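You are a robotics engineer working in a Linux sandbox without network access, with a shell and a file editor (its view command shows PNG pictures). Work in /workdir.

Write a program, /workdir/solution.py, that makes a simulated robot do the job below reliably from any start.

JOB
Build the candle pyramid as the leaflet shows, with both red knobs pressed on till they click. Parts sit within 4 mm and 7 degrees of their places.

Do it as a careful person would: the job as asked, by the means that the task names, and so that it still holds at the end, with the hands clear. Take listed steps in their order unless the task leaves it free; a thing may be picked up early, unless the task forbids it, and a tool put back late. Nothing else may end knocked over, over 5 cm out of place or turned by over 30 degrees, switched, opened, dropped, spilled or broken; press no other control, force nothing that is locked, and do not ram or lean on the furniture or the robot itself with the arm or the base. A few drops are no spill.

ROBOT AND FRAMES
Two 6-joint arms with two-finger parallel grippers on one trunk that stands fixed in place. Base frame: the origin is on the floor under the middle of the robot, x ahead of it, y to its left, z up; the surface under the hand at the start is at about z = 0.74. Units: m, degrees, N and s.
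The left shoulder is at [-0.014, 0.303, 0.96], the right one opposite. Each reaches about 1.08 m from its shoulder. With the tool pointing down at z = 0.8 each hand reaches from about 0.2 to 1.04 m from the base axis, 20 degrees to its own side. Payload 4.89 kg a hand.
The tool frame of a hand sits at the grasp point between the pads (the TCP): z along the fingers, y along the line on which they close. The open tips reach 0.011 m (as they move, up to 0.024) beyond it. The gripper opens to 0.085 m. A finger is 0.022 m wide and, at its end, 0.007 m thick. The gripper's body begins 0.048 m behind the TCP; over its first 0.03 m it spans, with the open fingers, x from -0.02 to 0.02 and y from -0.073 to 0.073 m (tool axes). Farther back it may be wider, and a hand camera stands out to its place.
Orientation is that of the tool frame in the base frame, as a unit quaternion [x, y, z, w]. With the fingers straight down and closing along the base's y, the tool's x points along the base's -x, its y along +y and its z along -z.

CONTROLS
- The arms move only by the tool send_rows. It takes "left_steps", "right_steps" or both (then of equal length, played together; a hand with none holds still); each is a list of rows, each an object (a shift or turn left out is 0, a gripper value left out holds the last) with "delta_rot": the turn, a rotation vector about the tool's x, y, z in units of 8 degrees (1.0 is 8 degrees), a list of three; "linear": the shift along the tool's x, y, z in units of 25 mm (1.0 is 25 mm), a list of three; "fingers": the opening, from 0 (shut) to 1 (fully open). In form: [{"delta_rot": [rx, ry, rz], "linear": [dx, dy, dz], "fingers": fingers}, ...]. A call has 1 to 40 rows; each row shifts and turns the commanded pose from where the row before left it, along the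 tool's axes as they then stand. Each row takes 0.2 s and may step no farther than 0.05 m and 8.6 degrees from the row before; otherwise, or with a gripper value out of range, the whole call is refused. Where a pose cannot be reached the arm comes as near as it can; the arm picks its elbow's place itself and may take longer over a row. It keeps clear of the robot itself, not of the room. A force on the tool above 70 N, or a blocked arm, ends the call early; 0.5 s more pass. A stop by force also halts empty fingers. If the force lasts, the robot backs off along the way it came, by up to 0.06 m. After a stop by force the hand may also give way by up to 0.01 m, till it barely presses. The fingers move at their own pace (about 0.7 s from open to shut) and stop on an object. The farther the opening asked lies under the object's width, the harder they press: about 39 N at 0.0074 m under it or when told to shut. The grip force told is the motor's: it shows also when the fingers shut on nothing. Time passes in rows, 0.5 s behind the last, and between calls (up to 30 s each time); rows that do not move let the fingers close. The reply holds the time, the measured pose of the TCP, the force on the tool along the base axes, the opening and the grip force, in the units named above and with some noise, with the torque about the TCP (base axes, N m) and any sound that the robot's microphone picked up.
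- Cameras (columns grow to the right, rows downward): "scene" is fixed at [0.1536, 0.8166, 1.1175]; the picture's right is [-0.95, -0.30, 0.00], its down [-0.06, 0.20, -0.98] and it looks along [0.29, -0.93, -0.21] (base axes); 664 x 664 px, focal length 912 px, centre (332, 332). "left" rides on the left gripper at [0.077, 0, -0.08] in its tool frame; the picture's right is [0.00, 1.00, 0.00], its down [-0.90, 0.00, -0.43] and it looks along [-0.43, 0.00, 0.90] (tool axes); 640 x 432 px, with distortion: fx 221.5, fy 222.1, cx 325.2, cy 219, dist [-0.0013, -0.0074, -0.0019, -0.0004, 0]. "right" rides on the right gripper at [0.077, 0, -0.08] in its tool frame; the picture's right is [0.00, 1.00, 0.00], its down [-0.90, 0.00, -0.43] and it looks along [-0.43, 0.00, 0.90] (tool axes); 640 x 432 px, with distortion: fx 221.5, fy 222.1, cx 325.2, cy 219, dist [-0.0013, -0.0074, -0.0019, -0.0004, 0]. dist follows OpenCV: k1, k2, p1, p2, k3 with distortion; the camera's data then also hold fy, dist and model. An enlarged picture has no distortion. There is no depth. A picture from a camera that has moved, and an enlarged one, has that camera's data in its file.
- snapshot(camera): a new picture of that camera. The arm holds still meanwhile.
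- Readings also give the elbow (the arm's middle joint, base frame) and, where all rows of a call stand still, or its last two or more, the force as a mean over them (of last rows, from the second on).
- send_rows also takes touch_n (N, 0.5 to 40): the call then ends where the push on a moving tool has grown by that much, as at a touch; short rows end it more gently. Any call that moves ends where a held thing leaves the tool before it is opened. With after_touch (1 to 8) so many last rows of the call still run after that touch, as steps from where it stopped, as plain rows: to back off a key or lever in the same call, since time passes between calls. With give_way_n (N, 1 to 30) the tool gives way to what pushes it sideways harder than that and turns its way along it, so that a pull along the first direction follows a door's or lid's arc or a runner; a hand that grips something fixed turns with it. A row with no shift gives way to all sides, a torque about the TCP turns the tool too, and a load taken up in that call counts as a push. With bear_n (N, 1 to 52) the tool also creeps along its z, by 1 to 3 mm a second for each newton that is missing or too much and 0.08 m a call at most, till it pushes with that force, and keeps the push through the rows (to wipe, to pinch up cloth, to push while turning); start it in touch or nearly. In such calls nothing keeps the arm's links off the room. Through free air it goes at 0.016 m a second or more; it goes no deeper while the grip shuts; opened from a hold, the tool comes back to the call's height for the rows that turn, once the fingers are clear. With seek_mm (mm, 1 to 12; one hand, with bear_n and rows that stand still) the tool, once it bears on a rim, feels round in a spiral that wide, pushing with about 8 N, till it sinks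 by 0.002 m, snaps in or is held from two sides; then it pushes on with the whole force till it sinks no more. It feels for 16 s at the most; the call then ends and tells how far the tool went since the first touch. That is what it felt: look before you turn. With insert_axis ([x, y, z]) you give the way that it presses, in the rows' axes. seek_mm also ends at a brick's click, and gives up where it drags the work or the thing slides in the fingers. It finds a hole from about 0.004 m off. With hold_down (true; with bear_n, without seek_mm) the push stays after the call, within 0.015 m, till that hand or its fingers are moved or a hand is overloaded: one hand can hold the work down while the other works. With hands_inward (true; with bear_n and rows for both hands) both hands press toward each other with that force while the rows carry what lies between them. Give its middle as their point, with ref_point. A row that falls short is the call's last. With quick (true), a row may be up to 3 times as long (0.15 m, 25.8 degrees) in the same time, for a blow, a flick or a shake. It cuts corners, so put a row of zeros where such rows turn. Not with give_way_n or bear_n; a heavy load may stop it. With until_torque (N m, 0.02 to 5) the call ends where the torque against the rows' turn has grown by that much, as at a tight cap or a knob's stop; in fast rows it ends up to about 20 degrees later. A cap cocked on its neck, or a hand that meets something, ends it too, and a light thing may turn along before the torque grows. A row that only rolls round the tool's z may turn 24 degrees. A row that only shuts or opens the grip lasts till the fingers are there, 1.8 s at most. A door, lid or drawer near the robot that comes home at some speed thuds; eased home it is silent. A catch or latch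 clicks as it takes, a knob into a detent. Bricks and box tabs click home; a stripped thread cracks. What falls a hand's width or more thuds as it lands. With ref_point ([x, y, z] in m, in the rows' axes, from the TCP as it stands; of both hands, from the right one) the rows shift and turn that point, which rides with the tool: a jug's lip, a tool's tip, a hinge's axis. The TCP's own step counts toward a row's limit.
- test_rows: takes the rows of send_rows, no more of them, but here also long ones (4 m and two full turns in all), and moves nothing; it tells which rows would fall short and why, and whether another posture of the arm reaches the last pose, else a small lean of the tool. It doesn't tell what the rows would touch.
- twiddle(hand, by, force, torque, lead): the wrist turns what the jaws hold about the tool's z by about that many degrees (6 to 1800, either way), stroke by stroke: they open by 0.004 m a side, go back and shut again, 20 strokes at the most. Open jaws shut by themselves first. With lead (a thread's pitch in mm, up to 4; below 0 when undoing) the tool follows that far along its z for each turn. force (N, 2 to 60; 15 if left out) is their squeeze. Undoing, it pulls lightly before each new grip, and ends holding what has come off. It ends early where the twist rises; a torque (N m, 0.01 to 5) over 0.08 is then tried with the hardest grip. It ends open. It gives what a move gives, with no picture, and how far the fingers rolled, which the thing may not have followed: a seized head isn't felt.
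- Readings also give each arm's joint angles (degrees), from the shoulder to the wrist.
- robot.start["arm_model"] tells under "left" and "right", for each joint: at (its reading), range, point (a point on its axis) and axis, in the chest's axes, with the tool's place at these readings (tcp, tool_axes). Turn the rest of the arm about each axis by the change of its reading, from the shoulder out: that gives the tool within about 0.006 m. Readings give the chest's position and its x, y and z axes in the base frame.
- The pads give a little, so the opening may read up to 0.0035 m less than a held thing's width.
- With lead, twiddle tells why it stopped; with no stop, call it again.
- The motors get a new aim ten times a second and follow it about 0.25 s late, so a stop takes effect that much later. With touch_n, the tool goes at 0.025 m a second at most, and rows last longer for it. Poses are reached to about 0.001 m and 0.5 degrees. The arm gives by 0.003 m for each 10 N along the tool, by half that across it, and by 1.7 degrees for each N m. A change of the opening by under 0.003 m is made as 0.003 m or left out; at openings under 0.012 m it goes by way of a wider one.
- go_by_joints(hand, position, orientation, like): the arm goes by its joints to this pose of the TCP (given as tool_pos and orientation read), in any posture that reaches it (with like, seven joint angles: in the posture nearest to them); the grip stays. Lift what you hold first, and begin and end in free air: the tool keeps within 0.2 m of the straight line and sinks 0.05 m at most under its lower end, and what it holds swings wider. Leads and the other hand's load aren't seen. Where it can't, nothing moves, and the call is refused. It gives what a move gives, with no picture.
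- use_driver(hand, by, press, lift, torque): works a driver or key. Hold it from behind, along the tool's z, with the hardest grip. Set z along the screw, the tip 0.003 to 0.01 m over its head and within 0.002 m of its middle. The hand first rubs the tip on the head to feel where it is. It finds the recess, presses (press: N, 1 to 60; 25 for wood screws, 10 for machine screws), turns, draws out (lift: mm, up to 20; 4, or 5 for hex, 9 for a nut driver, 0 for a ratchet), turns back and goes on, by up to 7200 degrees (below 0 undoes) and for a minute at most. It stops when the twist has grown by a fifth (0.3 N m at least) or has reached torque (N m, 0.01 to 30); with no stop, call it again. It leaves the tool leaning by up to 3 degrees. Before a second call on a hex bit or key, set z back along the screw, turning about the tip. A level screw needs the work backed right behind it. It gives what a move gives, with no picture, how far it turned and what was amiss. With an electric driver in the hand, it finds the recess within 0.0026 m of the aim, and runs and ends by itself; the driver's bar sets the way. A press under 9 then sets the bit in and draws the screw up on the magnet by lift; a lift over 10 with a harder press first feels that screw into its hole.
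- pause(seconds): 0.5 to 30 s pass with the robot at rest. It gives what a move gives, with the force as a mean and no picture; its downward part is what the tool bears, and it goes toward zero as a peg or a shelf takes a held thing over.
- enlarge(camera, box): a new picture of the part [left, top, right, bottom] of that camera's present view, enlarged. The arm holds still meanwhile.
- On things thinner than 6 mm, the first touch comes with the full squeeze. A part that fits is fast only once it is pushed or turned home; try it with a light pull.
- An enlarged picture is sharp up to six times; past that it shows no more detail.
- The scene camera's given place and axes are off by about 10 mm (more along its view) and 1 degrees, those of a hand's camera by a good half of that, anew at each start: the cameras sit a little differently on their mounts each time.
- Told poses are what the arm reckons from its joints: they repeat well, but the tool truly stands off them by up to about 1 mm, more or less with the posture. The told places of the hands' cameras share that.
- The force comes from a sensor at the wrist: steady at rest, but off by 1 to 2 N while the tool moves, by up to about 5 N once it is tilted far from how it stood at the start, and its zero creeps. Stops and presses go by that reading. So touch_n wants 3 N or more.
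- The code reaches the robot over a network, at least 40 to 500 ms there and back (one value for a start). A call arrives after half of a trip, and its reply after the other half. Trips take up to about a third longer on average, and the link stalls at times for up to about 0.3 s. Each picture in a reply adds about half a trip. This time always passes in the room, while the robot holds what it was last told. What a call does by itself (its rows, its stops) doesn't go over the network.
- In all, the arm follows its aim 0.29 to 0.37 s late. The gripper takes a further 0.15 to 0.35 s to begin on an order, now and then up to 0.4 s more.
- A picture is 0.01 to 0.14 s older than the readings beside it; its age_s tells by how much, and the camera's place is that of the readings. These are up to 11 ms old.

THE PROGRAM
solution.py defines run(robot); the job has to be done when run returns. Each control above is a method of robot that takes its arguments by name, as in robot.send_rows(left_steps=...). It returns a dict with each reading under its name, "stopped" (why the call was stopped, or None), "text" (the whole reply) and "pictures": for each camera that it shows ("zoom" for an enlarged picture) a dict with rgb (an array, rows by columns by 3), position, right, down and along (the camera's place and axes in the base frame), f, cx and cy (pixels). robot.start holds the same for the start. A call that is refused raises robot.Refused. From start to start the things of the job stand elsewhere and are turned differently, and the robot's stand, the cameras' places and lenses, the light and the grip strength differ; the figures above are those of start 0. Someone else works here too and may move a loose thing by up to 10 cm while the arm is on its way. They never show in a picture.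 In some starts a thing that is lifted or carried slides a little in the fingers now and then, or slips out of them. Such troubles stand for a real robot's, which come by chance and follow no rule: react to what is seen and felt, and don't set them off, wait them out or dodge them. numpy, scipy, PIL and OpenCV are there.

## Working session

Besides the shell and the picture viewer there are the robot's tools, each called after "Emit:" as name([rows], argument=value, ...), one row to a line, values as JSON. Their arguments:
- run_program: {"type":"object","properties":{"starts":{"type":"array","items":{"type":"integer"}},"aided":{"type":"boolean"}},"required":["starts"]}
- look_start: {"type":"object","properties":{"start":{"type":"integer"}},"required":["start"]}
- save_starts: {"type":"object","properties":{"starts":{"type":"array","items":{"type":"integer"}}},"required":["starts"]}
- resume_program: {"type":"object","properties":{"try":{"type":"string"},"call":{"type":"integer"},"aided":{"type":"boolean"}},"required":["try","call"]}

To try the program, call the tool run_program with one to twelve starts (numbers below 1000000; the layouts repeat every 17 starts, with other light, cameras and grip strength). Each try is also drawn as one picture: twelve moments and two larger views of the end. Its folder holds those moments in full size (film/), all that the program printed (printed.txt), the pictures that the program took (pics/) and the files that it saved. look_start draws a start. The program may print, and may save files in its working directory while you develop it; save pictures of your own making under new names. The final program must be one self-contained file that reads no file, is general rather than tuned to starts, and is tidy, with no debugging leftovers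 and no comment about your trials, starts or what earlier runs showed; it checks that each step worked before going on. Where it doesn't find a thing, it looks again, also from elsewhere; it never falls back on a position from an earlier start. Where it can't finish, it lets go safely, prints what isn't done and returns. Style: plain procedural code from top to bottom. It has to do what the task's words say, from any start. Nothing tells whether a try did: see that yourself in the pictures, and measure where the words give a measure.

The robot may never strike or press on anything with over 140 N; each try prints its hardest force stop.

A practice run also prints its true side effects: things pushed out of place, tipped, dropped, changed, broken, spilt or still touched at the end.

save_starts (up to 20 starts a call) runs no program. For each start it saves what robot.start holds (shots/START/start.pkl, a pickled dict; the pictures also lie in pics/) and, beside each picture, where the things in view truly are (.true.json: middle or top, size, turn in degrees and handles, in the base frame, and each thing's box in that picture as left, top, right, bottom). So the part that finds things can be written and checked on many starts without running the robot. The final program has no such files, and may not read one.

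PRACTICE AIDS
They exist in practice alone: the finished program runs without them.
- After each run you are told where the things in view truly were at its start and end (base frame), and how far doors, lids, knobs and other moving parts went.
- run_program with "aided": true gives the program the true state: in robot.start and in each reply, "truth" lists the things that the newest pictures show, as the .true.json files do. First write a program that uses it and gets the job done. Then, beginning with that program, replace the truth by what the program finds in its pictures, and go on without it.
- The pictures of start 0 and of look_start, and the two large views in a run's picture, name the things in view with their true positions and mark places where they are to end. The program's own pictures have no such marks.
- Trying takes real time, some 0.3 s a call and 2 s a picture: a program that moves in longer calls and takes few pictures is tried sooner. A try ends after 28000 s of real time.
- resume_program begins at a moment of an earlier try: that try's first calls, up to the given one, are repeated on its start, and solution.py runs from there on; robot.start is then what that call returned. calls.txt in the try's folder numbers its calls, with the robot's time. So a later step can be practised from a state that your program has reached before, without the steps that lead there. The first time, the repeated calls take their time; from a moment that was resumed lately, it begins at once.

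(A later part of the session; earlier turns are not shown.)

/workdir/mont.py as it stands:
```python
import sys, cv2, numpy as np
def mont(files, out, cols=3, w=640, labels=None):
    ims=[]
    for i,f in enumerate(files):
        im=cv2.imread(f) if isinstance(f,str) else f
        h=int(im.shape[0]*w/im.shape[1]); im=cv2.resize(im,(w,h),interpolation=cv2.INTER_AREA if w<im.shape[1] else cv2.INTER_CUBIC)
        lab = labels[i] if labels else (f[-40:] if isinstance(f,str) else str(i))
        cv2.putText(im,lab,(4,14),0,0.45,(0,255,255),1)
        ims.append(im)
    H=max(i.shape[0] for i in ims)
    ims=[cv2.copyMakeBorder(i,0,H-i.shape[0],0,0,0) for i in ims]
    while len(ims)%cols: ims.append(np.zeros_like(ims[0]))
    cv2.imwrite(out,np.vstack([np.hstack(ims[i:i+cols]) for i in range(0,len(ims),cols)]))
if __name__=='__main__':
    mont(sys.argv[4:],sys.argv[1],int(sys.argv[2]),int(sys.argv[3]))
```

```bash
cd /workdir/dev; cat d_see.py e_find.py
```

```text
# ---------------------------------------------------------------- pictures

def as_view(hand, picture):
    tool = reading[hand]['pose']
    return dict(hand=hand, tool=tool, camera=tool @ mount[hand], width=reading[hand]['width'], f=picture['f'],
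                centre=np.array([picture['cx'], picture['cy']]) - 0.5, size=np.array(picture['rgb'].shape[1::-1]),
                image=cv2.GaussianBlur(picture['rgb'].astype(np.float32), (0, 0), 0.7) + 8)


def project(view, points):
    local = carry(inv(view['camera']), points)
    return view['centre'] + view['f'] * local[..., :2] / np.maximum(local[..., 2:], 0.01)


def box_round(hand, tool, points, margin):
    """The corners of the part of a hand camera's picture that shows these points."""
    local, size = carry(inv(tool @ mount[hand]), points), lens[hand]['size']
    depth = np.maximum(local[:, 2:], 0.03)
    pixels, pad = lens[hand]['centre'] + lens[hand]['f'] * local[:, :2] / depth, lens[hand]['f'] * margin / np.median(depth)
    low = np.clip(pixels.min(0) - pad, 0, size - 60)
    return low, np.clip(pixels.max(0) + pad, low + 60, size)


def look(robot, hand, points=None, thing=None, margin=0.012):
    """An undistorted picture from a hand's camera: all of its view, or enlarged on these points of a thing."""
    box = ((0, 0), lens[hand]['size']) if points is None else box_round(hand, reading[hand]['pose'], points, margin)
    view = as_view(hand, robot.enlarge(camera=hand, box=np.ravel(box).astype(int).tolist())['pictures']['zoom'])
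    view['near'] = depth_map(view, [part for part in parts if part is not thing])
    return view


def foreseen(hand, tool, points, thing):
    """The share of a thing's points that the camera would see with the tool at this pose."""
    low, high = box_round(hand, tool, points, 0.01)
    view = dict(tool=tool, camera=tool @ mount[hand], width=reading[hand]['width'], f=3 * lens[hand]['f'],
                centre=3 * (lens[hand]['centre'] - low), size=np.int32(3 * (high - low)))
    others = [dict(part, pose=tool @ part['grip']) if part.get('hand') == hand else part for part in parts if part is not thing]
    view['near'] = depth_map(view, others)
    return in_sight(view, points).mean()


def aimed(point, distance, axes):
    """The tool pose with these axes whose camera looks at the point from this far."""
    return frame(point - axes @ (distance * CAMERA[:3, 2] + CAMERA[:3, 3]), axes)


def sample(image, pixels):
    flat = pixels.reshape(-1, pixels.shape[-2], 2).astype(np.float32)
    values = cv2.remap(image, flat, None, cv2.INTER_LINEAR, borderMode=cv2.BORDER_REPLICATE)
    return values.reshape(pixels.shape[:-1] + image.shape[2:])


def depth_map(view, others=()):
    """How near the view's own gripper and the other things are, at a quarter of the picture's size."""
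    balls = hand_balls(round(view['width'], 3)).copy()
    balls[:, :3] = carry(view['tool'], balls[:, :3])
    skins = [carry(thing['pose'], SKIN[thing['kind']][::2]) for thing in others]
    balls = np.vstack([balls] + [np.column_stack([skin, np.full(len(skin), 2 * MM)]) for skin in skins])
    depth, pixels = carry(inv(view['camera']), balls[:, :3])[:, 2], project(view, balls[:, :3]) / 4
    size = view['f'] * balls[:, 3] / np.maximum(depth, 0.01) / 4
    near = np.full(view['size'][::-1] // 4 + 1, 9, np.float32)
    shown = np.flatnonzero((depth > 0.04) & (abs(pixels - view['size'] / 8) < view['size'] / 8 + size[:, None]).all(1))
    for i in shown[np.argsort(-depth[shown])]:
        cv2.circle(near, (round(pixels[i, 0]), round(pixels[i, 1])), int(size[i] + 1), float(depth[i]), -1)
    return near


def in_sight(view, points):
    pixels, depth = project(view, points), carry(inv(view['camera']), points)[:, 2]
    inside = (pixels > 5).all(1) & (pixels < view['size'] - 6).all(1) & (depth > 0.04)
    cells = np.where(inside[:, None], pixels / 4 + 0.5, 0).astype(int)
    x, y, z = carry(inv(view['tool']), points).T
    pinched = (abs(abs(y) - view['width'] / 2) < 0.0015) & (abs(x) < 0.012) & (abs(z) < 0.026)
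    return inside & ~pinched & (view['near'][cells[:, 1], cells[:, 0]] > depth - 0.004)


# ---------------------------------------------------------------- fitting a shape to the edges in pictures

MIX = np.array([[1 / 3, 1 / 3, 1 / 3], [2, -2, 0], [0, 1.5, -1.5]], np.float32)


def edge_profiles(view, pixels, normals, reach):
    """Offsets along each normal, and how sharply brightness and colour change there."""
    offsets = np.arange(-np.ceil(reach) - 3, np.ceil(reach) + 3.1, 0.5)
    line, along = pixels[:, None] + offsets[:, None] * normals[:, None], normals[:, None, ::-1] * [1, -1]
    profile = np.mean([sample(view['image'], line + k * along) for k in (-1.5, 0, 1.5)], axis=0)
    slope = 2 * ndimage.gaussian_filter1d(profile, 1.5, axis=1, order=1) / ndimage.gaussian_filter1d(profile, 8, axis=1)
    return offsets, np.linalg.norm(slope @ MIX.T, axis=2)


def contour(thing, pose, view, anchor):
    """The visible edge points of a thing, their pixels and normals, and their shift for a nudge of the anchor."""
    curves = outline(thing['kind'], carry(inv(pose), view['camera'][:3, 3]) / MM)
    points = carry(pose, curves[:, :3] * MM)
    shown = in_sight(view, points) & (points[:, 2] > thing.get('floor', 0))
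    points, tangents = points[shown], curves[shown, 3:] @ pose[:3, :3].T
    pixels = project(view, points)
    normals = unit(project(view, points + 1e-4 * tangents) - pixels)[:, ::-1] * [1, -1]
    moves = [np.tile(axis, (len(points), 1)) for axis in anchor[:3, :3].T]
    moves += [np.cross(axis, points - anchor[:3, 3]) for axis in anchor[:3, :3].T]
    slopes = np.column_stack([((project(view, points + 1e-5 * m) - pixels) * normals).sum(1) / 1e-5 for m in moves])
    return pixels, normals, slopes


def edge_peaks(offsets, strength, reach):
    """For each profile the offset and strength of the sharpest edge near its middle."""
    rated = np.sqrt(strength) * np.exp(-0.5 * (offsets / reach) ** 2)
    crest = (strength[:, 1:-1] > strength[:, :-2]) & (strength[:, 1:-1] >= strength[:, 2:])
    best, rows = (rated[:, 1:-1] * crest).argmax(1) + 1, np.arange(len(strength))
    a, b, c = (strength[rows, best + k] for k in (-1, 0, 1))
    return offsets[best] + 0.25 * np.clip((c - a) / np.maximum(2 * b - a - c, 1e-9), -1, 1), b


def fit(thing, views, slack, anchor=None):
    """Moves a thing's pose onto the edges in the views; returns it and the share of its outline that was found.

    slack is how far off the pose may be, in mm along and degrees about the axes of the anchor.
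    """
    anchor = thing['pose'] if anchor is None else anchor
    sigma, local = np.r_[np.multiply(slack[:3], MM), np.radians(slack[3:])] + 1e-7, inv(anchor) @ thing['pose']

    def contours(step):
        moved = nudged(anchor, step)
        found = [(view, *contour(thing, moved @ local, view, moved)) for view in views]
        return [c for c in found if len(c[1]) >= 8]

    def refine(step, reaches):
        share = 0.0
        for reach in reaches:
            found = contours(step)
            if not found:
                return 0.0, step
            peaks = [edge_peaks(*edge_profiles(view, pixels, normals, reach), reach) for view, pixels, normals, _ in found]
            (miss, strength), slopes = np.hstack(peaks), np.vstack([c[3] for c in found])
            trust, change = np.clip((strength - 0.012) / 0.03, 0, 1), np.zeros(6)
            for _ in range(4):
                weight = trust / (1 + ((miss - slopes @ change) / (0.3 * reach)) ** 2) ** 2 / 4
                normal = slopes.T @ (weight[:, None] * slopes) + np.diag(sigma ** -2)
                change = np.linalg.solve(normal, slopes.T @ (weight * miss) - step / sigma ** 2)
            step, share = step + change, np.mean(trust * (abs(miss - slopes @ change) < 1.0))
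        return share, step

    # Many random poses are rated on the edge profiles, and the best few are refined.
    trials, rating = np.random.default_rng(0).normal(size=(3000, 6)) * sigma, np.zeros(3000)
    trials[0], blur = 0, 1.5
    for view, pixels, normals, slopes in contours(np.zeros(6)):
        shifts = trials @ slopes.T
        reach = min(60, np.percentile(abs(shifts), 99) + 2)
        offsets, strength = edge_profiles(view, pixels, normals, reach)
        blur = max(blur, reach / 10)
        strength = ndimage.maximum_filter1d(np.minimum(strength, 0.08), int(reach / 5) + 1, axis=1)
        cells = np.clip(np.round((shifts - offsets[0]) * 2), 0, len(offsets) - 1).astype(int)
        rating += ndimage.gaussian_filter1d(strength, reach / 10 + 1, axis=1)[np.arange(len(pixels)), cells].sum(1)
    starts = [trials[0], *trials[np.argsort(-rating)[:4]]]
    step = max((refine(start, (2 * blur, 1.4 * blur, blur, 2)) for start in starts), key=lambda result: result[0])[1]
    share, step = refine(step, (2, 1.5, 1.5))
    return nudged(anchor, step) @ local, share


# ---------------------------------------------------------------- finding things by their colours

CELL = 0.0025


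def tints(image):
    """Log brightness, red over green, and green over blue."""
    r, g, b = cv2.split(np.log(image))
    return cv2.merge([(r + g + b) / 3, r - g, g - b])


def learn_table_colour(hand, views):
    """Takes the table's colour in this hand's camera from a ring round the base."""
    ring = carry(world['base'], np.vstack([circle(0, 0, -20, r, 60)[:, :3] for r in (112, 120, 128)]) * MM)
    seen = [sample(tints(view['image']), project(view, ring)[None])[0, in_sight(view, ring)] for view in views]
    table_colour[hand] = np.median(np.vstack(seen), 0)
    for view in views:
        view.pop('colours', None)


def colours(view):
    """For each pixel how much it is of each of the colours, and last whether the gripper leaves it free."""
    if 'colours' not in view:
        light, red, yellow = cv2.split(tints(view['image']) - table_colour[view['hand']])

        def over(value, low, high):
            return np.clip((value - low) / (high - low), 0, 1)
        free = np.uint8(view['near'] > 1)
        if 'leaflet' in world:
            sheet = carry(world['leaflet'], SKIN['leaflet'])
            sheet = project(view, sheet[carry(inv(view['camera']), sheet)[:, 2] > 0.02]) / 4
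            if len(sheet):
                cv2.fillConvexPoly(free, cv2.convexHull(np.int32(sheet)), 0)
        free = cv2.erode(free, np.ones((3, 3), np.uint8))
        free = cv2.resize(free, None, fx=4, fy=4)[:light.shape[0], :light.shape[1]]
        layers = [over(red - yellow, 0.2, 0.5) * over(red, 0.25, 0.45),
                  over(red, -0.15, -0.35) * over(yellow, -0.2, -0.05),
                  over(red, 0.08, 0.15) * over(yellow, 0.08, 0.17) * over(red - yellow, 0.3, 0.15),
                  over(red + yellow, -0.04, -0.12) * over(red, -0.25, -0.15) * over(light, -0.75, -0.45),
                  over(light, -0.6, -1.0) * over(abs(red + 0.08), 0.3, 0.2) * over(yellow, 0.05, -0.05),
                  over(yellow, 0.04, 0.1) * over(red, 0.15, 0.1) * over(red, -0.1, -0.02) * over(yellow, 0.45, 0.35),
                  over(yellow - red, 0.3, 0.5) * over(red, -0.15, -0.05),
                  over(abs(red), 0.07, 0.04) * over(abs(yellow), 0.08, 0.05) * over(abs(light), 0.9, 0.6), np.ones_like(red)]
        view['colours'] = cv2.merge([np.float32(layer * free) for layer in layers])
    return view['colours']


def atlas(views, centre, half):
    """A square of the table, on which level slices through the views are drawn as they are needed."""
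    return dict(views=views, corner=np.subtract(centre[:2], half), size=int(2 * half / CELL), slices={})


def level_slice(chart, z):
    """The colours that the views show, on average, at each point of the chart at this height."""
    level = round(z / 0.004)
    if level not in chart['slices']:
        total = np.zeros((chart['size'], chart['size'], 9), np.float32)
        for view in chart['views']:
            back = inv(view['camera'])
            lens = np.array([[view['f'], 0, view['centre'][0]], [0, view['f'], view['centre'][1]], [0, 0, 1]])
            plane = lens @ np.column_stack([back[:3, 1] * CELL, back[:3, 0] * CELL, carry(back, [*chart['corner'], level * 0.004])])
            steps = np.arange(chart['size'])
            depth = np.float32(plane[2, 2] + plane[2, 0] * steps + plane[2, 1] * steps[:, None])
            seen = cv2.warpPerspective(colours(view), plane, total.shape[:2], flags=cv2.INTER_LINEAR | cv2.WARP_INVERSE_MAP)
            total += seen * (depth > 0.05)[..., None]
        chart['slices'][level] = np.uint8(255 * total[..., :8] / (total[..., 8:] + 0.1 * len(chart['views']))).transpose(2, 0, 1).copy()
    return chart['slices'][level]


def marks(points, colour, weight):
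    """Points (mm) of a pattern that should have a colour, or with a weight below zero should not."""
    return [(*point[:3], colour, weight / len(points)) for point in points]


def match(chart, pattern, attitudes, allowed=None, count=1):
    """The best places for a pattern of marks in any of the attitudes, as (score, pose), best first."""
    pattern, size = np.array(pattern), chart['size']
    best, which = np.zeros((size, size), np.float32), np.zeros((size, size), int)
    for k, attitude in enumerate(attitudes):
        score = np.zeros((size, size), np.float32)
        for point, (colour, weight) in zip(carry(attitude, pattern[:, :3] * MM), pattern[:, 3:]):
            i, j = np.round(point[:2] / CELL).astype(int)
            layer = level_slice(chart, max(point[2], TABLE))[int(colour), max(i, 0):size + min(i, 0), max(j, 0):size + min(j, 0)]
            score[max(-i, 0):size - max(i, 0), max(-j, 0):size - max(j, 0)] += np.float32(weight / 255) * layer
        if allowed is not None:
            score *= allowed[k]
        which[score > best] = k
        best = np.maximum(best, score)
    found = []
    for _ in range(count):
        i, j = np.unravel_index(best.argmax(), best.shape)
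        found.append((float(best[i, j]), shifted(attitudes[which[i, j]], [*(chart['corner'] + CELL * np.array([i, j])), 0])))
        cv2.circle(best, (int(j), int(i)), 8, 0, -1)
    return found


def covered(chart, things, margin=0.0):
    """The cells of the chart that lie under these things."""
    mask = np.zeros((chart['size'], chart['size']), np.uint8)
    for thing in things:
        cells = (carry(thing['pose'], SKIN[thing['kind']])[:, :2] - chart['corner']) / CELL
        cv2.fillConvexPoly(mask, cv2.convexHull(np.int32(cells[:, ::-1] + 0.5)), 1)
    return cv2.dilate(mask, disc(margin)) > 0


def disc(radius):
    return cv2.getStructuringElement(cv2.MORPH_ELLIPSE, (2 * round(radius / CELL) + 1,) * 2)


def brightness(views, pose, holes, z):
    """How bright the views are where a thing at this pose has its holes."""
    points = carry(pose, np.array([(x + dx, y + dy, z) for x, y in holes for dx, dy, _ in regular(4, 1.5, 0)]) * MM)
    seen = np.vstack([sample(view['image'], project(view, points)[None])[0, in_sight(view, points)] for view in views])
    return seen.mean() if len(seen) else np.inf


def find_base(views):
    """The base's pose as these views show it, or None."""
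    chart = atlas(views, [0.6, 0], 0.6)
    rim = regular(8, 82, 0, 22.5)
    rough = marks(rim + regular(4, 62, 0, 90), ORANGE, 1) + marks(regular(16, 118, -20), ORANGE, -1)
    score, pose = match(chart, rough, [frame(BASE * Z)])[0]
    if score < 0.3:
        return None
    cups = [(x + dx, y + dy, 1) for x, y in CUPS for dx, dy, _ in regular(4, 11, 0)]
    pattern = marks(cups, BRASS, 1) + marks([(0, 72, 0), (0, -72, 0), (82, 0, 0), (-82, 0, 0)], ORANGE, 0.3)
    score, pose = match(atlas(views, pose[:3, 3], 0.12), pattern, [frame(BASE * Z, turn(Z, a)) for a in range(0, 90, 3)])[0]
    fits = [fit(dict(kind='base', pose=spun(pose, a)), views, (3, 3, 3, 0.3, 0.3, 1.5)) for a in (0, 90)]
    pose, share = min(fits, key=lambda result: brightness(views, result[0], POSTS, 0))
    return pose if share > 0.3 else None



def find_furnishings(views):
    """Finds the leaflet and the two peg boards."""
    middle, up, across = world['base'][:3, 3], unit(LEAFLET[3] - LEAFLET[0]), np.linspace(-190, 190, 7)
    rim = [y * Y + 10 * up for y in across] + [y * Y + h * up for y in (-195, 195) for h in (50, 90, 130)]
    beside = [(-14, y, 0) for y in across] + [y * Y + h * up for y in (-228, 228) for h in (10, 50, 90)]
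    attitudes = [frame(TABLE * Z, turn(Z, heading(middle) + a)) for a in range(-90, 90, 3)]
    score, pose = match(atlas(views, middle, 0.55), marks(rim, WHITE, 1) + marks(beside, WHITE, -1), attitudes)[0]
    log('leaflet', score)
    if score > 0.5:
        world['leaflet'] = fit(dict(kind='leaflet', pose=pose), views, (4, 4, 0, 0, 1, 1.5))[0]
    for view in views:
        view.pop('colours', None)
    chart = atlas(views, middle, 0.55)
    for kind, (a, b) in PLATE.items():
        pattern = marks(lines(rectangle(a - 8, b - 8, 0), 6), PALE, 1) + marks(lines(rectangle(a + 10, b + 10, -10), 6), PALE, -1)
        score, pose = match(chart, pattern, [frame(BOARD * Z, turn(Z, a)) for a in range(0, 180, 3)])[0]
        pose, share = fit(dict(kind=kind, pose=pose), views, (3, 3, 0, 0, 0, 1.5))
        log(kind, score, share)
        if score > 0.3 and share > 0.4:
            world[kind] = pose


def spine(*heights):
    return [z * Z for z in heights]


def rings(radius, *heights):
    return [point for z in heights for point in regular(4 if radius < 30 else 12, radius, z, 45)]


COUNT = {'turntable': 1, 'beam': 1, 'candle': 4, 'knob': 2, 'wheel': 1, 'spindle': 1, 'pillar': 2, 'tree': 1, 'snowman': 1}
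SUNK = {'turntable': 10, 'candle': 11, 'pillar': 10, 'spindle': 11, 'tree': 7, 'snowman': 7}
PERIOD = {'turntable': 180, 'beam': 180, 'wheel': 36}
LYING = {'tree': [(99, 15), (60, 20)], 'snowman': [(99, 15), (60, 20)], 'candle': [(90, 10)], 'pillar': [(90, 5)],
         'spindle': [(90, 3)], 'turntable': [(13, 45)]}
PATTERN = {
    'turntable': marks(rings(42, 19), WHITE, 0.7) + marks(spine(25, 32), ORANGE, 0.3) + marks(rings(62, 19), WHITE, -0.7),
    'beam': marks([(x, y, 9) for x in (-80, -50, -20, 20, 50, 80) for y in (-7, 7)], GREEN, 1)
    + marks([(x, y, 6) for x in (-70, 0, 70) for y in (-22, 22)] + [(-95, 0, 6), (95, 0, 6)], GREEN, -1),
    'wheel': marks(rings(6, 20, 28, 36), ORANGE, 0.7) + marks(rings(60, 10), PALE, 0.3) + marks(rings(32, 15) + spine(70, 80, 90), ORANGE, -0.7),
    'candle': marks(rings(3, 16, 30, 42, 54), RED, 1) + marks(rings(16, 20, 45), RED, -0.7),
    'knob': marks(rings(7, 6, 14), RED, 1) + marks(rings(20, 9), RED, -0.5) + marks(spine(44, 52), RED, -0.7),
    'pillar': marks(rings(5, 20, 45, 65, 85, 105), ORANGE, 1) + marks(rings(19, 30, 70, 100), ORANGE, -1),
    'spindle': marks(spine(*range(16, 140, 12)), ORANGE, 1) + marks(rings(10, 30, 70, 110), ORANGE, -1),
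    'tree': marks(rings(7, 17) + rings(4, 31) + spine(38, 44), GREEN, 0.75) + marks(spine(4, 8), ORANGE, 0.25)
    + marks(rings(21, 18) + rings(15, 44) + spine(-4, 2, 64), GREEN, -0.5),
    'snowman': marks(rings(6, 17) + spine(24, 37), WHITE, 0.6) + marks(spine(47, 50), BLACK, 0.25) + marks(spine(3, 5), ORANGE, 0.15)
    + marks(rings(21, 18) + rings(17, 38) + spine(-4, 50, 62), WHITE, -0.7)}


def attitudes_of(kind):
    """The ways in which a part may stand or lie with its middle over the origin, each with the height of the ground."""
    found = [(frame((BOARD - SUNK[kind] * MM) * Z), BOARD)] if kind in SUNK else []
    for ground in (TABLE, BOARD):
        if kind in ('beam', 'knob', 'wheel'):
            found += [(frame(ground * Z, turn(Z, a)), ground) for a in (range(0, 180, 4) if kind == 'beam' else [0])]
        for slant, step in LYING.get(kind, ()):
            pose = frame(axes=turn(Y, slant)) @ frame(-middle_of(kind))
            pose = raised(pose, ground - carry(pose, SKIN[kind])[:, 2].min())
            found += [(frame(axes=turn(Z, a)) @ pose, ground) for a in range(0, 360, step)]
    return found


def middle_of(kind):
    return SKIN[kind][:, 2].max() / 2 * Z


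def slabs():
    return [dict(kind=kind, pose=world[kind]) for kind in ('base', *PLATE) if kind in world]


def table_top(chart):
    """The cells of the chart that are on the table: the outline round all bare wood that adjoins the slabs."""
    wood = cv2.morphologyEx(np.uint8(level_slice(chart, TABLE)[BARE] > 150), cv2.MORPH_OPEN, disc(0.008))
    labels = cv2.connectedComponents(wood | covered(chart, slabs(), 0.025))[1]
    cells = np.argwhere(np.isin(labels, labels[covered(chart, slabs())]))
    return cv2.dilate(cv2.fillConvexPoly(0 * wood, cv2.convexHull(np.int32(cells[:, ::-1])), 1), disc(0.01)) > 0


def find_loose(chart, kind, count):
    """Up to so many parts of a kind, at places that no known part takes up."""
    free, high = table_top(chart) & ~covered(chart, parts, 0.005), covered(chart, slabs())
    if kind in ('wheel', 'pillar', 'spindle'):
        free &= ~covered(chart, slabs()[:1])
    masks = {TABLE: free & ~covered(chart, slabs()), BOARD: free & cv2.dilate(np.uint8(high), disc(0.005)).astype(bool)}
    attitudes, grounds = zip(*attitudes_of(kind))
    found = []
    for score, pose in match(chart, PATTERN[kind], attitudes, [masks[ground] for ground in grounds], count):
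        log('  found', kind, score, carry(pose, middle_of(kind)), round(tilt(pose)))
        if score > 0.33:
            found.append(dict(kind=kind, pose=pose, floor=BOARD if kind in SUNK and tilt(pose) < 1 else 0))
    return found


def find_cloth(chart):
    """Points all through the room that a green cloth may take up."""
    green = np.uint8(level_slice(chart, TABLE + 0.008)[GREEN] > 130) & ~covered(chart, parts, 0.003)
    region = cv2.dilate(cv2.morphologyEx(green, cv2.MORPH_OPEN, disc(0.018)), disc(0.025)) & ~covered(chart, parts, 0.003)
    points = []
    for z in np.arange(TABLE + 0.004, 0.88, 0.008):
        layers = level_slice(chart, z).astype(int)
        cells = 2 * np.argwhere((region & (layers[GREEN] > 60) & (layers[GREEN] + layers[WHITE] > 170))[::2, ::2])
        points.append(np.column_stack([chart['corner'] + CELL * cells, np.full(len(cells), z)]))
    return np.vstack(points)


def refit(part, views, slack):
    """A part's pose from views of it, and the share of its outline found; it may be some slack (mm) off."""
    kind, pose = part['kind'], part['pose']
    if tilt(pose) > 8:
        return fit(part, views, (slack, slack, slack, 3 * slack, 3 * slack, 0), pose @ frame(middle_of(kind)))
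    starts, spin = [pose], 3 if kind in PERIOD else 0
    if kind == 'wheel':
        starts = [spun(pose, a) for a in (0, 9, 18, 27)]
    if kind == 'turntable':
        pose = fit(part, views, (slack, slack, 0.7, 0.5, 0.5, 5))[0]
        starts = [min((spun(pose, a) for a in range(0, 180, 2)), key=lambda p: brightness(views, p, NICHES, 19))]
    fits = [fit(dict(part, pose=start), views, (slack, slack, 0.7, 1, 1, spin)) for start in starts]
    return max(fits, key=lambda result: result[1])


def find_all(views):
    """Takes stock of the furnishings and of all parts that are not yet built in."""
    find_furnishings(views)
    chart = atlas(views, world['base'][:3, 3], 0.55)
    for kind, count in COUNT.items():
        for part in find_loose(chart, kind, count - sum(part['kind'] == kind for part in parts)):
            if tilt(part['pose']) < 8:
                part['pose'] = refit(part, views, 2.5)[0]
            parts.append(part)
    world['cloth'] = find_cloth(chart)
```

```bash
cd /workdir/dev; cat f_plan.py g_start.py
```

```text
# ---------------------------------------------------------------- routes and grasps

# For each kind: where along its axis it is gripped (from, best, to), its width there, how far the finger tips
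# pass that point, and the height on the part under which the tips must not go (all mm).
GRIP = {'tree': (15, 17, 19, 26, 8, 6), 'snowman': (16, 18, 20, 25, 8, 6), 'candle': (35, 45, 53, 14, 12, 20),
        'pillar': (89, 98, 106, 18, 12, 20), 'spindle': (100, 118, 132, 8, 15, 30), 'turntable': (25, 30, 35, 22, 8, 20.5),
        'wheel': (27, 32, 36, 18, 7.5, 23), 'knob': (9, 9, 9, 24, 6.5, 1.5), 'beam': (6, 6, 9, 24, 4, 1.5)}


def held(hand):
    return next((part for part in parts if part.get('hand') == hand), None)


def obstacles(without=None, cloth=False):
    things = [dict(kind=kind, pose=world[kind]) for kind in ('base', 'leaflet', *PLATE) if kind in world]
    things += [part for part in parts if part is not without and not part.get('hand')]
    points = [carry(thing['pose'], SKIN[thing['kind']]) for thing in things]
    return cKDTree(np.vstack(points + [world['cloth']] * cloth))


def laden_balls(hand, width):
    """The gripper, and what it holds, as balls in the tool frame."""
    balls, part = hand_balls(round(width, 3)), held(hand)
    if part:
        points = carry(part['grip'], SKIN[part['kind']][::7])
        balls = np.vstack([balls, np.column_stack([points, np.full(len(points), MM)])])
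    return balls


def gaps(hand, pose, balls, tree):
    """How far each of the balls, and of the arm's lower links, is from the table and the things on it."""
    links = posture(hand, pose)[2]
    centres, radii = np.vstack([carry(pose, balls[:, :3]), links[:, :3]]), np.r_[balls[:, 3], links[:, 3]]
    distance = np.minimum(centres[:, 2] - TABLE, radii + 0.02)
    for group, bound in ((radii < 0.012, 0.032), (radii >= 0.012, 0.08)):
        distance[group] = np.minimum(distance[group], tree.query(centres[group], distance_upper_bound=bound)[0])
    return distance - radii


def fly(robot, hand, goal, width=None):
    """Goes to a pose by the lowest way that is clear of everything."""
    start, tree = command[hand], obstacles(cloth=True)
    balls = laden_balls(hand, max(reading[hand]['width'], width or 0))
    ends = min(gaps(hand, pose, balls, tree).min() for pose in (start, goal))
    lowest, best = max(start[2, 3], goal[2, 3]), (-1, None)
    for rise in (None, 0, 0.02, 0.04, 0.07, 0.1, 0.14, 0.19):
        over = [within_reach(hand, raised(pose, lowest + (rise or 0) - pose[2, 3])) for pose in (start, goal)]
        across = (start, goal) if rise is None else over
        gap = min(gaps(hand, pose, balls, tree).min() for pose in [across[0], *route(hand, *across, 0.012)])
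        if gap > best[0] + 0.001:
            best = gap, [start, *across, goal]
        if gap > (0.014 if rise is not None or ends < 0.007 else min(0.014, ends - 0.001)):
            break
    if best[0] < 0.002:
        raise Trouble(f'the {hand} hand has no clear way')
    legs = [route(hand, a, b) + [b] for a, b in zip(best[1], best[1][1:]) if not np.allclose(a, b, atol=1e-5)]
    reply = send(robot, hand, sum(legs, []), width=width, rest=1)
    if reply['stopped']:
        raise Trouble(f"the {hand} arm was stopped: {reply['stopped']}")


def parking(hand):
    swing = np.clip(heading(world['base'][:3, 3] - shoulder[hand]) - 65 * SIDE[hand], -55, 30)
    return frame([*(shoulder[hand] + 0.42 * toward(swing))[:2], 1.06], pointing(swing))


def park(robot, hand):
    if apart(command[hand], parking(hand)) > 0.03:
        fly(robot, hand, parking(hand))


def make_room(robot, hand):
    """Parks the other arm."""
    park(robot, HANDS[hand == 'left'])


def opening(kind):
    return (GRIP[kind][3] + 12) * MM


def plain_grip(kind, slant):
    """A part's pose in the tool, when the tool is so many degrees off its axis (above zero, with the camera high)."""
    _, place, _, width, bite, lowest = GRIP[kind]
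    axes = turn(Y, 180 - slant)
    corner = place - bite * abs(axes[2, 2]) - 11 * abs(axes[0, 2])
    return frame((finger_reach(width * MM) - bite * MM) * Z, axes) @ frame(-(place + max(0, lowest - corner)) * MM * Z)


def firmness(kind, grip):
    """How far (mm) inside the pads' edges they touch the part."""
    low, _, high, width, _, _ = GRIP[kind]
    x, _, z = carry(grip, np.linspace(low, high, 15)[:, None] * MM * Z).T / MM
    return np.minimum(11 - abs(x), finger_reach(width * MM) / MM - z).max()


def risk(hand, pose, kind, rise, tree, cloth):
    """A rating of the way straight down to a pose with the fingers a little open; infinite where it cannot be gone."""
    if not (reachable(hand, pose) and reachable(hand, raised(pose, rise), 0.002)):
        return np.inf
    balls = hand_balls(round(opening(kind), 3))
    (_, pitch, _, roll), stretch, links = posture(hand, pose)
    needed = np.where(np.r_[balls[:, 3], links[:, 3]] > 0.0045, 0.005, 0.0007)
    total = 25 * max(0, stretch - 0.77) + 0.01 * max(0, abs(roll) - 130)
    for height in np.arange(0, rise, 0.012):
        gap = gaps(hand, raised(pose, height), balls, tree) - needed
        if gap.min() < 0:
            return np.inf
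        total += 0.03 * (np.maximum(0, 1 - gap / 0.01) ** 2).sum()
    if cloth.n:
        total += 0.05 * (cloth.query(carry(pose, balls[:, :3]), distance_upper_bound=0.045)[0] < balls[:, 3] + 0.004).sum()
    return total


def rise_for(kind, pose, tool):
    """How far the tool has to rise for the finger tips to be well over a part."""
    tips = carry(tool, hand_balls(round(opening(kind), 3))[:, :3])[:, 2].min()
    return max(0.03, carry(pose, SKIN[kind])[:, 2].max() + 0.012 - tips)


def choose_grasp(part, seat, depth):
    """The best way to take a part so that it can be put straight into its seat: hand, grip, and both tool poses."""
    kind, pose, best = part['kind'], part['pose'], dict(cost=np.inf)
    tree, cloth = obstacles(part), cKDTree(world['cloth'])
    tips = hand_balls(GRIP[kind][3] * MM)
    tips = np.vstack([balls[balls[:, 2] > 0.012] for balls in (tips, hand_balls(round(opening(kind), 3)))])
    upright = tilt(pose) < 30
    if upright:
        slants = [0] + [sign * a for a in (8, 15, 22, 29, 36, 43) for sign in (-1, 1)]
        spins = np.arange(0, 360, 180 if kind == 'beam' else 15)
    else:
        slants = [sign * a for a in (45, 52, 38, 60, 30, 68, 20, 76, 10, 84, 0) for sign in (-1, 1)]
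        spins = heading(pose[2, :3]) + np.array([0, 12, -12, 25, -25, 180, 192, 168, 205, 155])
    for slant, hand in itertools.product(slants, HANDS):
        rough = 0.03 * abs(slant) + 0.3 * (apart(command[hand], parking(hand)) < 0.03)
        places = {}
        for spin in spins:
            tool = spun(pose, spin) @ inv(plain_grip(kind, slant))
            if rough > best['cost'] or tool[2, 2] > -0.4 or not reachable(hand, tool):
                continue
            for _ in range(5):
                tool = raised(tool, max(0, 0.0013 - gaps(hand, tool, tips, tree).min()))
            grip, rise = inv(tool) @ spun(pose, spin), rise_for(kind, pose, tool)
            firm = firmness(kind, grip)
            cost = rough + 0.25 * max(0, 6.5 - firm) ** 2 + 0.002 * posture_change(hand, tool)
            if firm > 2 and cost < best['cost']:
                cost += risk(hand, tool, kind, rise, tree, cloth)
            if firm <= 2 or cost >= best['cost']:
                continue
            for turned in (spin + np.arange(0, 360, PERIOD[kind])) % 360 if kind in PERIOD else np.arange(0, 360, 15):
                key = (round(turned), *np.round(grip[:3, 3], 3))
                if key not in places:
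                    place = spun(seat, turned) @ inv(grip)
                    short = 0.003 if kind in ('tree', 'snowman') else 0.001
                    places[key] = place, risk(hand, raised(place, short), kind, max(rise_for(kind, seat, place), depth + 0.015), tree, cloth)
                if cost + places[key][1] < best['cost']:
                    best = dict(cost=cost + places[key][1], hand=hand, grip=grip, pick=tool, rise=rise, place=places[key][0],
                                spin=spin, turned=turned, slant=slant, firm=firm)
    return best if 'hand' in best else None


def posture_change(hand, pose):
    return abs(posture(hand, pose)[0] - posture(hand, command[hand])[0])[1:].sum()

# ---------------------------------------------------------------- getting ready

def wake(robot):
    note(robot.start)
    parts.clear()
    world.clear()
    world['cloth'] = np.zeros((0, 3))
    for hand in HANDS:
        command[hand], mount[hand] = reading[hand]['pose'], CAMERA
        picture = robot.start['pictures'][hand]
        lens[hand] = dict(f=picture['f'], centre=np.array([picture['cx'], picture['cy']]), size=np.array(picture['rgb'].shape[1::-1]))
        table_colour[hand] = np.float32([4.93, 0.10, 0.14])
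        shoulder[hand] = np.add(robot.start['chest position'], robot.start['arm_model'][hand]['point'][0])


def calibrate(robot, hand):
    """Looks at the base from several sides and works out how the camera really sits on the hand."""
    middle, seen = world['base'][:3, 3], []
    yaw = heading(middle - shoulder[hand]) - 9 * SIDE[hand]
    for roll, lean, distance in ((0, 25, 0.34), (-80, 0, 0.27), (-150, 0, 0.30), (0, -15, 0.24), (80, 0, 0.27), (150, 10, 0.30)):
        poses = [aimed(middle, distance + extra, pointing(yaw, lean + more, roll)) for more in (0, 10, 20, 30, 40) for extra in (0, 0.04, 0.08)]
        poses = [p for p in poses if reachable(hand, p, 0.01) and p[2, 3] > 0.925]
        if not poses:
            continue
        fly(robot, hand, poses[0])
        view = look(robot, hand, carry(world['base'], SKIN['base']), margin=0.03)
        pose = find_base([view])
        if pose is None:
            continue
        pose, share = fit(dict(kind='base', pose=pose), [view], (1, 1, 2, 0.7, 0.7, 0.3))
        if abs(wrap(heading(pose[:3, 0]) - heading(world['base'][:3, 0]))) > 90:
            pose = spun(pose, 180)
        seen.append((view['tool'], inv(view['camera']) @ pose))
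        world['base'] = pose
        learn_table_colour(hand, [view])
        log('cal', hand, roll, poses[0][:3, 3], pose[:3, 3], share)
    if len(seen) < 3:
        raise Trouble(f'the {hand} camera could not be calibrated')
    level = frame([*world['base'][:2, 3], BASE], turn(Z, heading(world['base'][:3, 0])))

    def misfit(x):
        base = nudged(level, np.r_[x[6:9], 0, 0, x[9]])
        errors = [inv(base) @ tool @ nudged(CAMERA, x[:6]) @ local for tool, local in seen]
        errors = [np.r_[e[:3, 3] / 0.00015, Rotation.from_matrix(e[:3, :3]).as_rotvec(degrees=True) / [0.12, 0.12, 0.06]] for e in errors]
        return np.r_[np.ravel(errors), x[:3] / 0.007, x[3:6] / 0.01, x[8] / 0.0005]
    result = least_squares(misfit, np.zeros(10), loss='soft_l1', f_scale=2, x_scale='jac')
    mount[hand], world['base'] = nudged(CAMERA, result.x[:6]), nudged(level, np.r_[result.x[6:9], 0, 0, result.x[9]])
    log('mount', hand, result.x[:3] / MM, np.degrees(result.x[3:6]), world['base'][:3, 3], heading(world['base'][:3, 0]), np.sqrt(np.mean(result.fun ** 2)))


def overview(robot, hand):
    """Whole pictures from above this hand's side of the base."""
    middle, views = world['base'][:3, 3], []
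    for angle, far, lean in ((0, 0.06, 0), (30, 0.28, 12), (80, 0.32, 4), (125, 0.26, -8)):
        spot = np.r_[(middle + far * toward(heading(-middle) + SIDE[hand] * angle))[:2], 1.05]
        yaw = heading(spot - shoulder[hand]) - 10 * SIDE[hand]
        poses = [frame(spot - pull * toward(yaw), pointing(yaw, lean + 100 * pull)) for pull in (0, 0.04, 0.08, 0.12, 0.16)]
        poses = [p for p in poses if reachable(hand, p, 0.01)]
        if poses:
            fly(robot, hand, poses[0])
            views.append(look(robot, hand))
    return views


def get_ready(robot):
    """Finds the base, calibrates both cameras on it, and takes stock of the table."""
    wake(robot)
    found = [pose for pose in (find_base([look(robot, hand)]) for hand in HANDS) if pose is not None]
    if not found:
        raise Trouble('the base was not found')
    world['base'], views = found[0], []
    for hand in ('right', 'left'):
        make_room(robot, hand)
        calibrate(robot, hand)
        seen = overview(robot, hand)
        log('overview', hand, [v['n'] for v in seen])
        learn_table_colour(hand, seen)
        views += seen
    find_all(views)
```

```bash
cd /workdir/dev; cat h_work.py dev.py off.py
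```

```text
# ---------------------------------------------------------------- measuring from close by

def look_round(robot, hand, near, thing, focus, margin=0.012):
    """Two enlarged pictures of these points of a thing, from either side of a tool pose."""
    tree, balls = obstacles(cloth=True), laden_balls(hand, reading[hand]['width'])
    across = unit(near[:3, 1] * [1, 1, 0])
    ahead, views = np.cross(Z, across), []
    for side in (1, -1):
        best = -1, None
        for forth, aside, up in itertools.product((0, 0.05, -0.05, 0.11, -0.11), (0.04, 0.015), (0, 0.04, 0.09)):
            shift = forth * ahead + side * aside * across + up * Z
            tool = within_reach(hand, shifted(near, shift))
            steepness = 90 - angle_between((tool @ CAMERA)[:3, 3] - focus.mean(0), Z)
            rating = min(steepness, 45) / 60 + 4 * aside - 1.5 * np.linalg.norm(shift)
            if rating + 1 > best[0] and reachable(hand, tool, -0.003) and gaps(hand, tool, balls, tree).min() > 0.008:
                best = max(best, (rating + foreseen(hand, tool, focus, thing), tool), key=lambda option: option[0])
        if best[1] is not None:
            fly(robot, hand, best[1])
            views.append(look(robot, hand, focus, thing, margin))
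    return views


def bare_points(part, low=-1.0):
    """Some points of a part's surface that are not down in a hole, from a height along its axis upward."""
    points = carry(part['pose'], SKIN[part['kind']][SKIN[part['kind']][:, 2] > low][::5])
    return points[points[:, 2] > part.get('floor', 0)]


def inspect(robot, hand, near, part, slack):
    """Looks at a part from two sides and updates its pose; tells whether it is there."""
    views = look_round(robot, hand, near, part, bare_points(part), 0.008 + 2 * slack * MM)
    pose, share = refit(part, views, slack)
    log('  inspect', part['kind'], [v['n'] for v in views], 'share', share, 'moved', (pose - part['pose'])[:3, 3] / MM, 'at', pose[:3, 3], 'tilt', tilt(pose))
    if share > 0.4:
        part['pose'] = pose
    return share > 0.4


def move_base(pose):
    for part in parts:
        if 'seat' in part:
            part['pose'] = pose @ inv(world['base']) @ part['pose']
    world['base'] = pose


def built(kind):
    return [part for part in parts if part['kind'] == kind and 'seat' in part]


def measure_base(robot, hand, near, spot):
    base = dict(kind='base', pose=world['base'])
    points = carry(base['pose'], outline('base', 1000 * Z)[:, :3] * MM)
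    views = look_round(robot, hand, near, base, points[np.linalg.norm(points - spot, axis=1) < (0.11 if apart(frame(spot), base['pose']) < 0.03 else 0.07)])
    pose, share = fit(base, views, (2, 2, 1, 0.15, 0.15, 1))
    log('  base', [v['n'] for v in views], 'share', share, 'moved', (pose - base['pose'])[:3, 3] / MM, heading(pose[:3, 0]) - heading(base['pose'][:3, 0]), tilt(pose))
    if share < 0.5:
        raise Trouble('the base is not where it was')
    move_base(pose)


def measure_top(robot, hand, near, rod):
    """The middle of the upper end of a pillar or the spindle."""
    top = 2 * middle_of(rod['kind'])
    views = look_round(robot, hand, near, rod, bare_points(rod, top[2] - 0.045))
    lean = 2 if rod['kind'] == 'spindle' else 0.7
    pose, share = fit(rod, views, (0.5, 0.5, 0.7, lean, lean, 0))
    log('  top', rod['kind'], [v['n'] for v in views], 'share', share, 'moved', (carry(pose, top) - carry(rod['pose'], top)) / MM, 'tilt', tilt(pose))
    if share < 0.3:
        raise Trouble(f"the {rod['kind']} is not where it was")
    rod['pose'] = pose
    return carry(pose, top)


def measure_grip(robot, hand, part):
    """Looks how the part lies in the fingers."""
    kind = part['kind']
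    views = [look(robot, hand, carry(part['pose'], SKIN[kind]), part)]
    anchor = part['pose'] @ frame(GRIP[kind][1] * MM * Z)
    spin = 3 if kind in ('turntable', 'wheel') else 0.3 if kind == 'beam' else 0
    loose = fit(part, views, (3, 0.4, 3, 0.5, 6, spin), anchor)
    tight = fit(part, views, (0.4, 0.4, 0.7, 0.5, 1, spin), anchor)
    pose, share = tight if tight[1] > loose[1] - 0.08 else loose
    for name, (p, s) in (('loose', loose), ('tight', tight)):
        d = inv(part['pose']) @ p
        log('  grip', name, views[0]['n'], 'share', s, 'foot', d[:3, 3] / MM, 'turn', Rotation.from_matrix(d[:3, :3]).as_rotvec(degrees=True))
    if share > 0.35:
        part.update(pose=pose, grip=inv(reading[hand]['pose']) @ pose)


# ---------------------------------------------------------------- taking and placing

def pick(robot, part, plan):
    """Comes down round a part, grips it and lifts it."""
    hand, kind = plan['hand'], part['kind']
    above = raised(plan['pick'], plan['rise'])
    fly(robot, hand, above, width=opening(kind))
    reply = go(robot, hand, plan['pick'], step=0.005, rest=1, touch_n=6)
    log('  down', reply['stopped'], (reading[hand]['pose'] - plan['pick'])[:3, 3] / MM, reading[hand]['force'])
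    short = (reading[hand]['pose'] - plan['pick'])[2, 3]
    if short < 0.003:
        settle(robot, hand, raised(plan['pick'], short + 0.0005 if reply['stopped'] else 0))
        slip = carry(inv(reading[hand]['pose']), plan['pick'][:3, 3]) * [1, 0, 1]
        width = set_fingers(robot, hand, 0)
        log('  shut', width, reading[hand]['force'], (reading[hand]['pose'] - plan['pick'])[:3, 3] / MM)
        if abs(width - GRIP[kind][3] * MM) < 0.003:
            part.update(hand=hand, grip=shifted(plan['grip'], slip), floor=0, came_from=spun(part['pose'], plan['spin']))
            part.pop('seat', None)
            reply = go(robot, hand, above, step=0.008)
            if reply['stopped']:
                raise Trouble(f"the {kind} did not come up: {reply['stopped']}")
            return
        set_fingers(robot, hand, opening(kind))
    go(robot, hand, above, step=0.01)
    raise Trouble(f'the fingers did not get round the {kind}')


def lower(robot, part, seat, depth, force=8):
    """Brings the held part down into a seat so deep; tells how far short of it it ended."""
    hand, goal = part['hand'], seat @ inv(part['grip'])
    go(robot, hand, raised(goal, max(depth + 0.003, (command[hand] - goal)[2, 3])), step=0.02)
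    settle(robot, hand, raised(goal, depth + 0.003))
    reply = go(robot, hand, raised(goal, -0.004), step=0.002, rest=2, touch_n=force)
    log('  lower', (part['pose'] - seat)[:3, 3] / MM, reading[hand]['force'], reply['stopped'], [l for l in reply['text'].split('\n') if 'ound' in l or 'click' in l])
    return (part['pose'] - seat)[2, 3]


def insert(robot, part, seat, depth):
    """Puts the held part into its seat, feeling round for the hole if it lands on the rim."""
    hand = part['hand']
    across = unit(command[hand][:3, 1] * [1, 1, 0])
    ahead = np.cross(Z, across)
    for forth, aside in ((0, 0), (1.3, 0), (-1.3, 0), (0, 1.3), (0, -1.3), (2.6, 0), (-2.6, 0)):
        if lower(robot, part, shifted(seat, (forth * ahead + aside * across) * MM), depth) < depth - 0.0035:
            return
        go(robot, hand, raised(command[hand], 0.005))
    raise Trouble(f"the {part['kind']} does not go in")


def let_go(robot, part):
    """Opens the fingers and draws them up clear of the part."""
    hand, kind = part.pop('hand'), part['kind']
    set_fingers(robot, hand, opening(kind))
    go(robot, hand, within_reach(hand, raised(command[hand], rise_for(kind, part['pose'], command[hand]))), step=0.01)


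# The leaflet's steps. Each seat: the part, what it goes into or onto, its place there, and how deep it goes (mm).
STEPS = [[('turntable', 'base', (0, 0, -7.8), 10)],
         [('tree', 'turntable', (0, 33, 12), 7), ('snowman', 'turntable', (0, -33, 12), 7)],
         [('candle', 'base', (x, y, -10), 11.4) for x, y in CUPS],
         [('pillar', 'base', (x, y, -10), 10) for x, y in POSTS],
         [('spindle', 'turntable', (0, 0, 20), 19)],
         [('beam', 'base', (0, 0, 100), 22)],
         [('knob', 'base', (x, y, 112), 10) for x, y in POSTS],
         [('wheel', 'base', (0, 0, 138), 14)]]


def pose_of(seat):
    _, host, place, _ = seat
    pose = world['base'] if host == 'base' else built(host)[0]['pose']
    return frame(carry(pose, np.multiply(place, MM)), turn(Z, heading(pose[:3, 0])))


def nearest(things, pose):
    return min(things, key=lambda thing: apart(thing['pose'], pose))


def place(robot, part, seat, plan):
    """Carries the held part to its seat, measures both, and puts it in."""
    hand, (kind, host, _, depth) = part['hand'], seat
    depth, target = depth * MM, pose_of(seat)
    over = raised(plan['place'], depth + (0.05 if kind == 'beam' else 0.02))
    fly(robot, hand, within_reach(hand, over))
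    if host == 'turntable':
        if not inspect(robot, hand, over, built(host)[0], 1.5):
            raise Trouble('the turntable is not where it was')
        target = pose_of(seat)
    elif kind in ('knob', 'wheel'):
        rod = nearest(built('pillar') + built('spindle'), target)
        target = frame(measure_top(robot, hand, over, rod) - depth * Z, target[:3, :3])
    else:
        measure_base(robot, hand, over, target[:3, 3] + depth * Z)
        target = pose_of(seat)
    if kind == 'beam':
        top = measure_top(robot, hand, over, built('spindle')[0])
    fly(robot, hand, within_reach(hand, over))
    measure_grip(robot, hand, part)
    target = spun(target, plan['turned'])
    if kind == 'beam':
        insert(robot, part, frame(top - 0.010 * Z, target[:3, :3]), 0.010)
    insert(robot, part, target, depth)
    if kind == 'knob':
        for force in (20, 40):
            reply = go(robot, hand, raised(command[hand], -0.016), step=0.001, rest=2, touch_n=force)
            log('  press', (part['pose'] - target)[:3, 3] / MM, reply['text'], list(reply))
            if 'click' in reply['text']:
                break
    let_go(robot, part)
    part.update(seat=seat, pose=target, floor=target[2, 3] + (depth if kind in SUNK else 0))
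    inspect(robot, hand, command[hand], part, 2)
    log('  seated', kind, carry(inv(world['base']), part['pose'][:3, 3]) / MM, heading(part['pose'][:3, 0]) - heading(world['base'][:3, 0]))


def loose(kind):
    return [part for part in parts if part['kind'] == kind and 'seat' not in part]


def build_one(robot, seats):
    """Takes the part that is easiest to get for one of these seats and puts it in."""
    options = [(choose_grasp(part, pose_of(seat), seat[3] * MM), part, seat) for seat in seats[:2] for part in loose(seat[0])]
    options = [option for option in options if option[0]]
    if not options:
        raise Trouble(f'no {seats[0][0]} was found that can be taken')
    plan, part, seat = min(options, key=lambda option: option[0]['cost'])
    for _ in range(3):
        hand, before = plan['hand'], plan['pick']
        log(part['kind'], seat[2], {k: plan[k] for k in ('hand', 'slant', 'firm', 'cost')})
        make_room(robot, hand)
        over = within_reach(hand, raised(plan['pick'], plan['rise'] + 0.01))
        if abs(reading[hand]['width'] - 0.06) > 0.01:
            set_fingers(robot, hand, 0.06)
        if not inspect(robot, hand, over, part, 4):
            raise Trouble(f"the {part['kind']} is not where it was")
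        plan = choose_grasp(part, pose_of(seat), seat[3] * MM)
        if not plan:
            raise Trouble(f"the {part['kind']} cannot be taken")
        if plan['hand'] == hand:
            break
    log(' take', {k: plan[k] for k in ('hand', 'slant', 'firm', 'cost')})
    make_room(robot, plan['hand'])
    pick(robot, part, plan)
    place(robot, part, seat, plan)


def run(robot):
    try:
        get_ready(robot)
        for step in STEPS:
            for _ in step:
                build_one(robot, [seat for seat in step if all(part.get('seat') != seat for part in parts)])
        for hand in HANDS:
            park(robot, hand)
    except Trouble as trouble:
        log('TROUBLE', trouble)
        print(trouble)

import pickle, time, os
np.set_printoptions(precision=3, suppress=True, linewidth=200)
T0 = [time.time(), 0.0, 0]
LOGF = open('log.txt', 'w')
def log(*a):
    print(f'[{T0[1]:.0f}|{time.time()-T0[0]:.0f}]', *[round(float(x), 3) if isinstance(x, (float, np.floating)) else x for x in a], file=LOGF, flush=True)
_look, _note = look, note
def note(reply):
    T0[1] = reply['time']; return _note(reply)
def look(robot, hand, points=None, thing=None, margin=0.012):
    class R:
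        def enlarge(self, **k):
            self.r = robot.enlarge(**k); return self.r
    r = R(); v = _look(r, hand, points, thing, margin); T0[2] += 1; v['n'] = T0[2]
    d = {k: x for k, x in v.items() if k != 'image'}
    d.update(world={k: x for k, x in world.items() if k != 'cloth'}, parts=[dict(p) for p in parts], table=dict(table_colour), time=T0[1], thing=thing and dict(thing), mounts=dict(mount))
    cv2.imwrite(f'v{T0[2]:03d}.png', r.r['pictures']['zoom']['rgb'][:, :, ::-1]); pickle.dump(d, open(f'v{T0[2]:03d}.pkl', 'wb'))
    return v
import glob,sys,pickle,json,time
for _f in sorted(glob.glob('/workdir/dev/[a-k]_*.py')): exec(compile(open(_f).read(),_f,'exec'))
np.set_printoptions(precision=4,suppress=True,linewidth=200)
def log(*a): print(*[round(float(x),4) if isinstance(x,(float,np.floating)) else x for x in a])
shoulder.update(left=np.array([.06,.42,.96]),right=np.array([.06,-.42,.96])); mount.update(left=CAMERA,right=CAMERA)
def load(run,n):
    f=glob.glob(f'/workdir/runs/{run}/v{n:03d}.pkl')[0]
    d=pickle.load(open(f,'rb')); d['rgb']=cv2.imread(f[:-4]+'.png')[:,:,::-1].copy()
    d['image']=cv2.GaussianBlur(d['rgb'].astype(np.float32),(0,0),0.7)+8
    d['size']=np.array(d['rgb'].shape[1::-1])
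    if 'near' not in d: d['near']=depth_map(d)
    return d
def draw(view,pts,im=None,col=(0,255,0),scale=1):
    if im is None: im=cv2.resize(view['rgb'][:,:,::-1],None,fx=scale,fy=scale,interpolation=cv2.INTER_CUBIC)
    for u in project(view,pts): cv2.circle(im,tuple(np.round(((u+.5)*scale-.5)*16).astype(int).clip(-99999,99999).tolist()),12,col,-1,cv2.LINE_AA,4)
    return im
def overlay(view,kind,pose,im=None,col=(255,255,0),scale=1,others=()):
    P=carry(pose,outline(kind,carry(inv(pose),view['camera'][:3,3])/MM)[:,:3]*MM)
    return draw(view,P[in_sight(view,P)],im,col,scale)
def truth(s):
    T={}
    for c in ('scene','left','right'):
        for t in json.load(open(f'/workdir/shots/{s%17}/pics/000_{c}.true.json'))['things']: T[(t['name'],tuple(t['centre']))]=t
    return list(T.values())
sys.path.append('/workdir')
from mont import mont
def state(run):
    d=glob.glob(f'/workdir/runs/{run}')[0]
    st=pickle.load(open(d+'/state.pkl','rb')); mount.update(st['mount']); table_colour.update(st['table']); world.clear(); world['base']=st['base']; parts.clear(); shoulder.update(st['shoulder'])
    import re
    ns=[int(x) for l in open(d+'/log.txt') if 'overview' in l for x in re.findall(r'\d+',l.split('overview')[1])]
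    V=[load(run,n) for n in ns]
    for h in HANDS: learn_table_colour(h,[v for v in V if v['hand']==h])
    return V
NAMES={'thin candle':'candle','turned pillar':'pillar','wooden tree':'tree','wooden snowman':'snowman','thin spindle':'spindle','white turntable':'turntable','green beam':'beam','vane wheel':'wheel','round knob':'knob'}
MID={'candle':31.5,'pillar':66,'tree':27.5,'snowman':26.5,'spindle':70,'turntable':19.5,'beam':6,'wheel':20,'knob':10.5}
def err(s,kind,pose):
    c=carry(pose,MID[kind]*MM*Z); T=[t for t in truth(s) if NAMES.get(t['name'])==kind]
    if not T: return -1.
    return min(np.linalg.norm(c-t['centre']) for t in T)/MM
for _h in HANDS: lens[_h]=dict(f=221.5,centre=np.array([325.,219]),size=np.array([640,432])); command[_h]=frame([.4,-.6*SIDE[_h],1.06],pointing(0)); reading[_h]=dict(pose=command[_h],width=.085)
```

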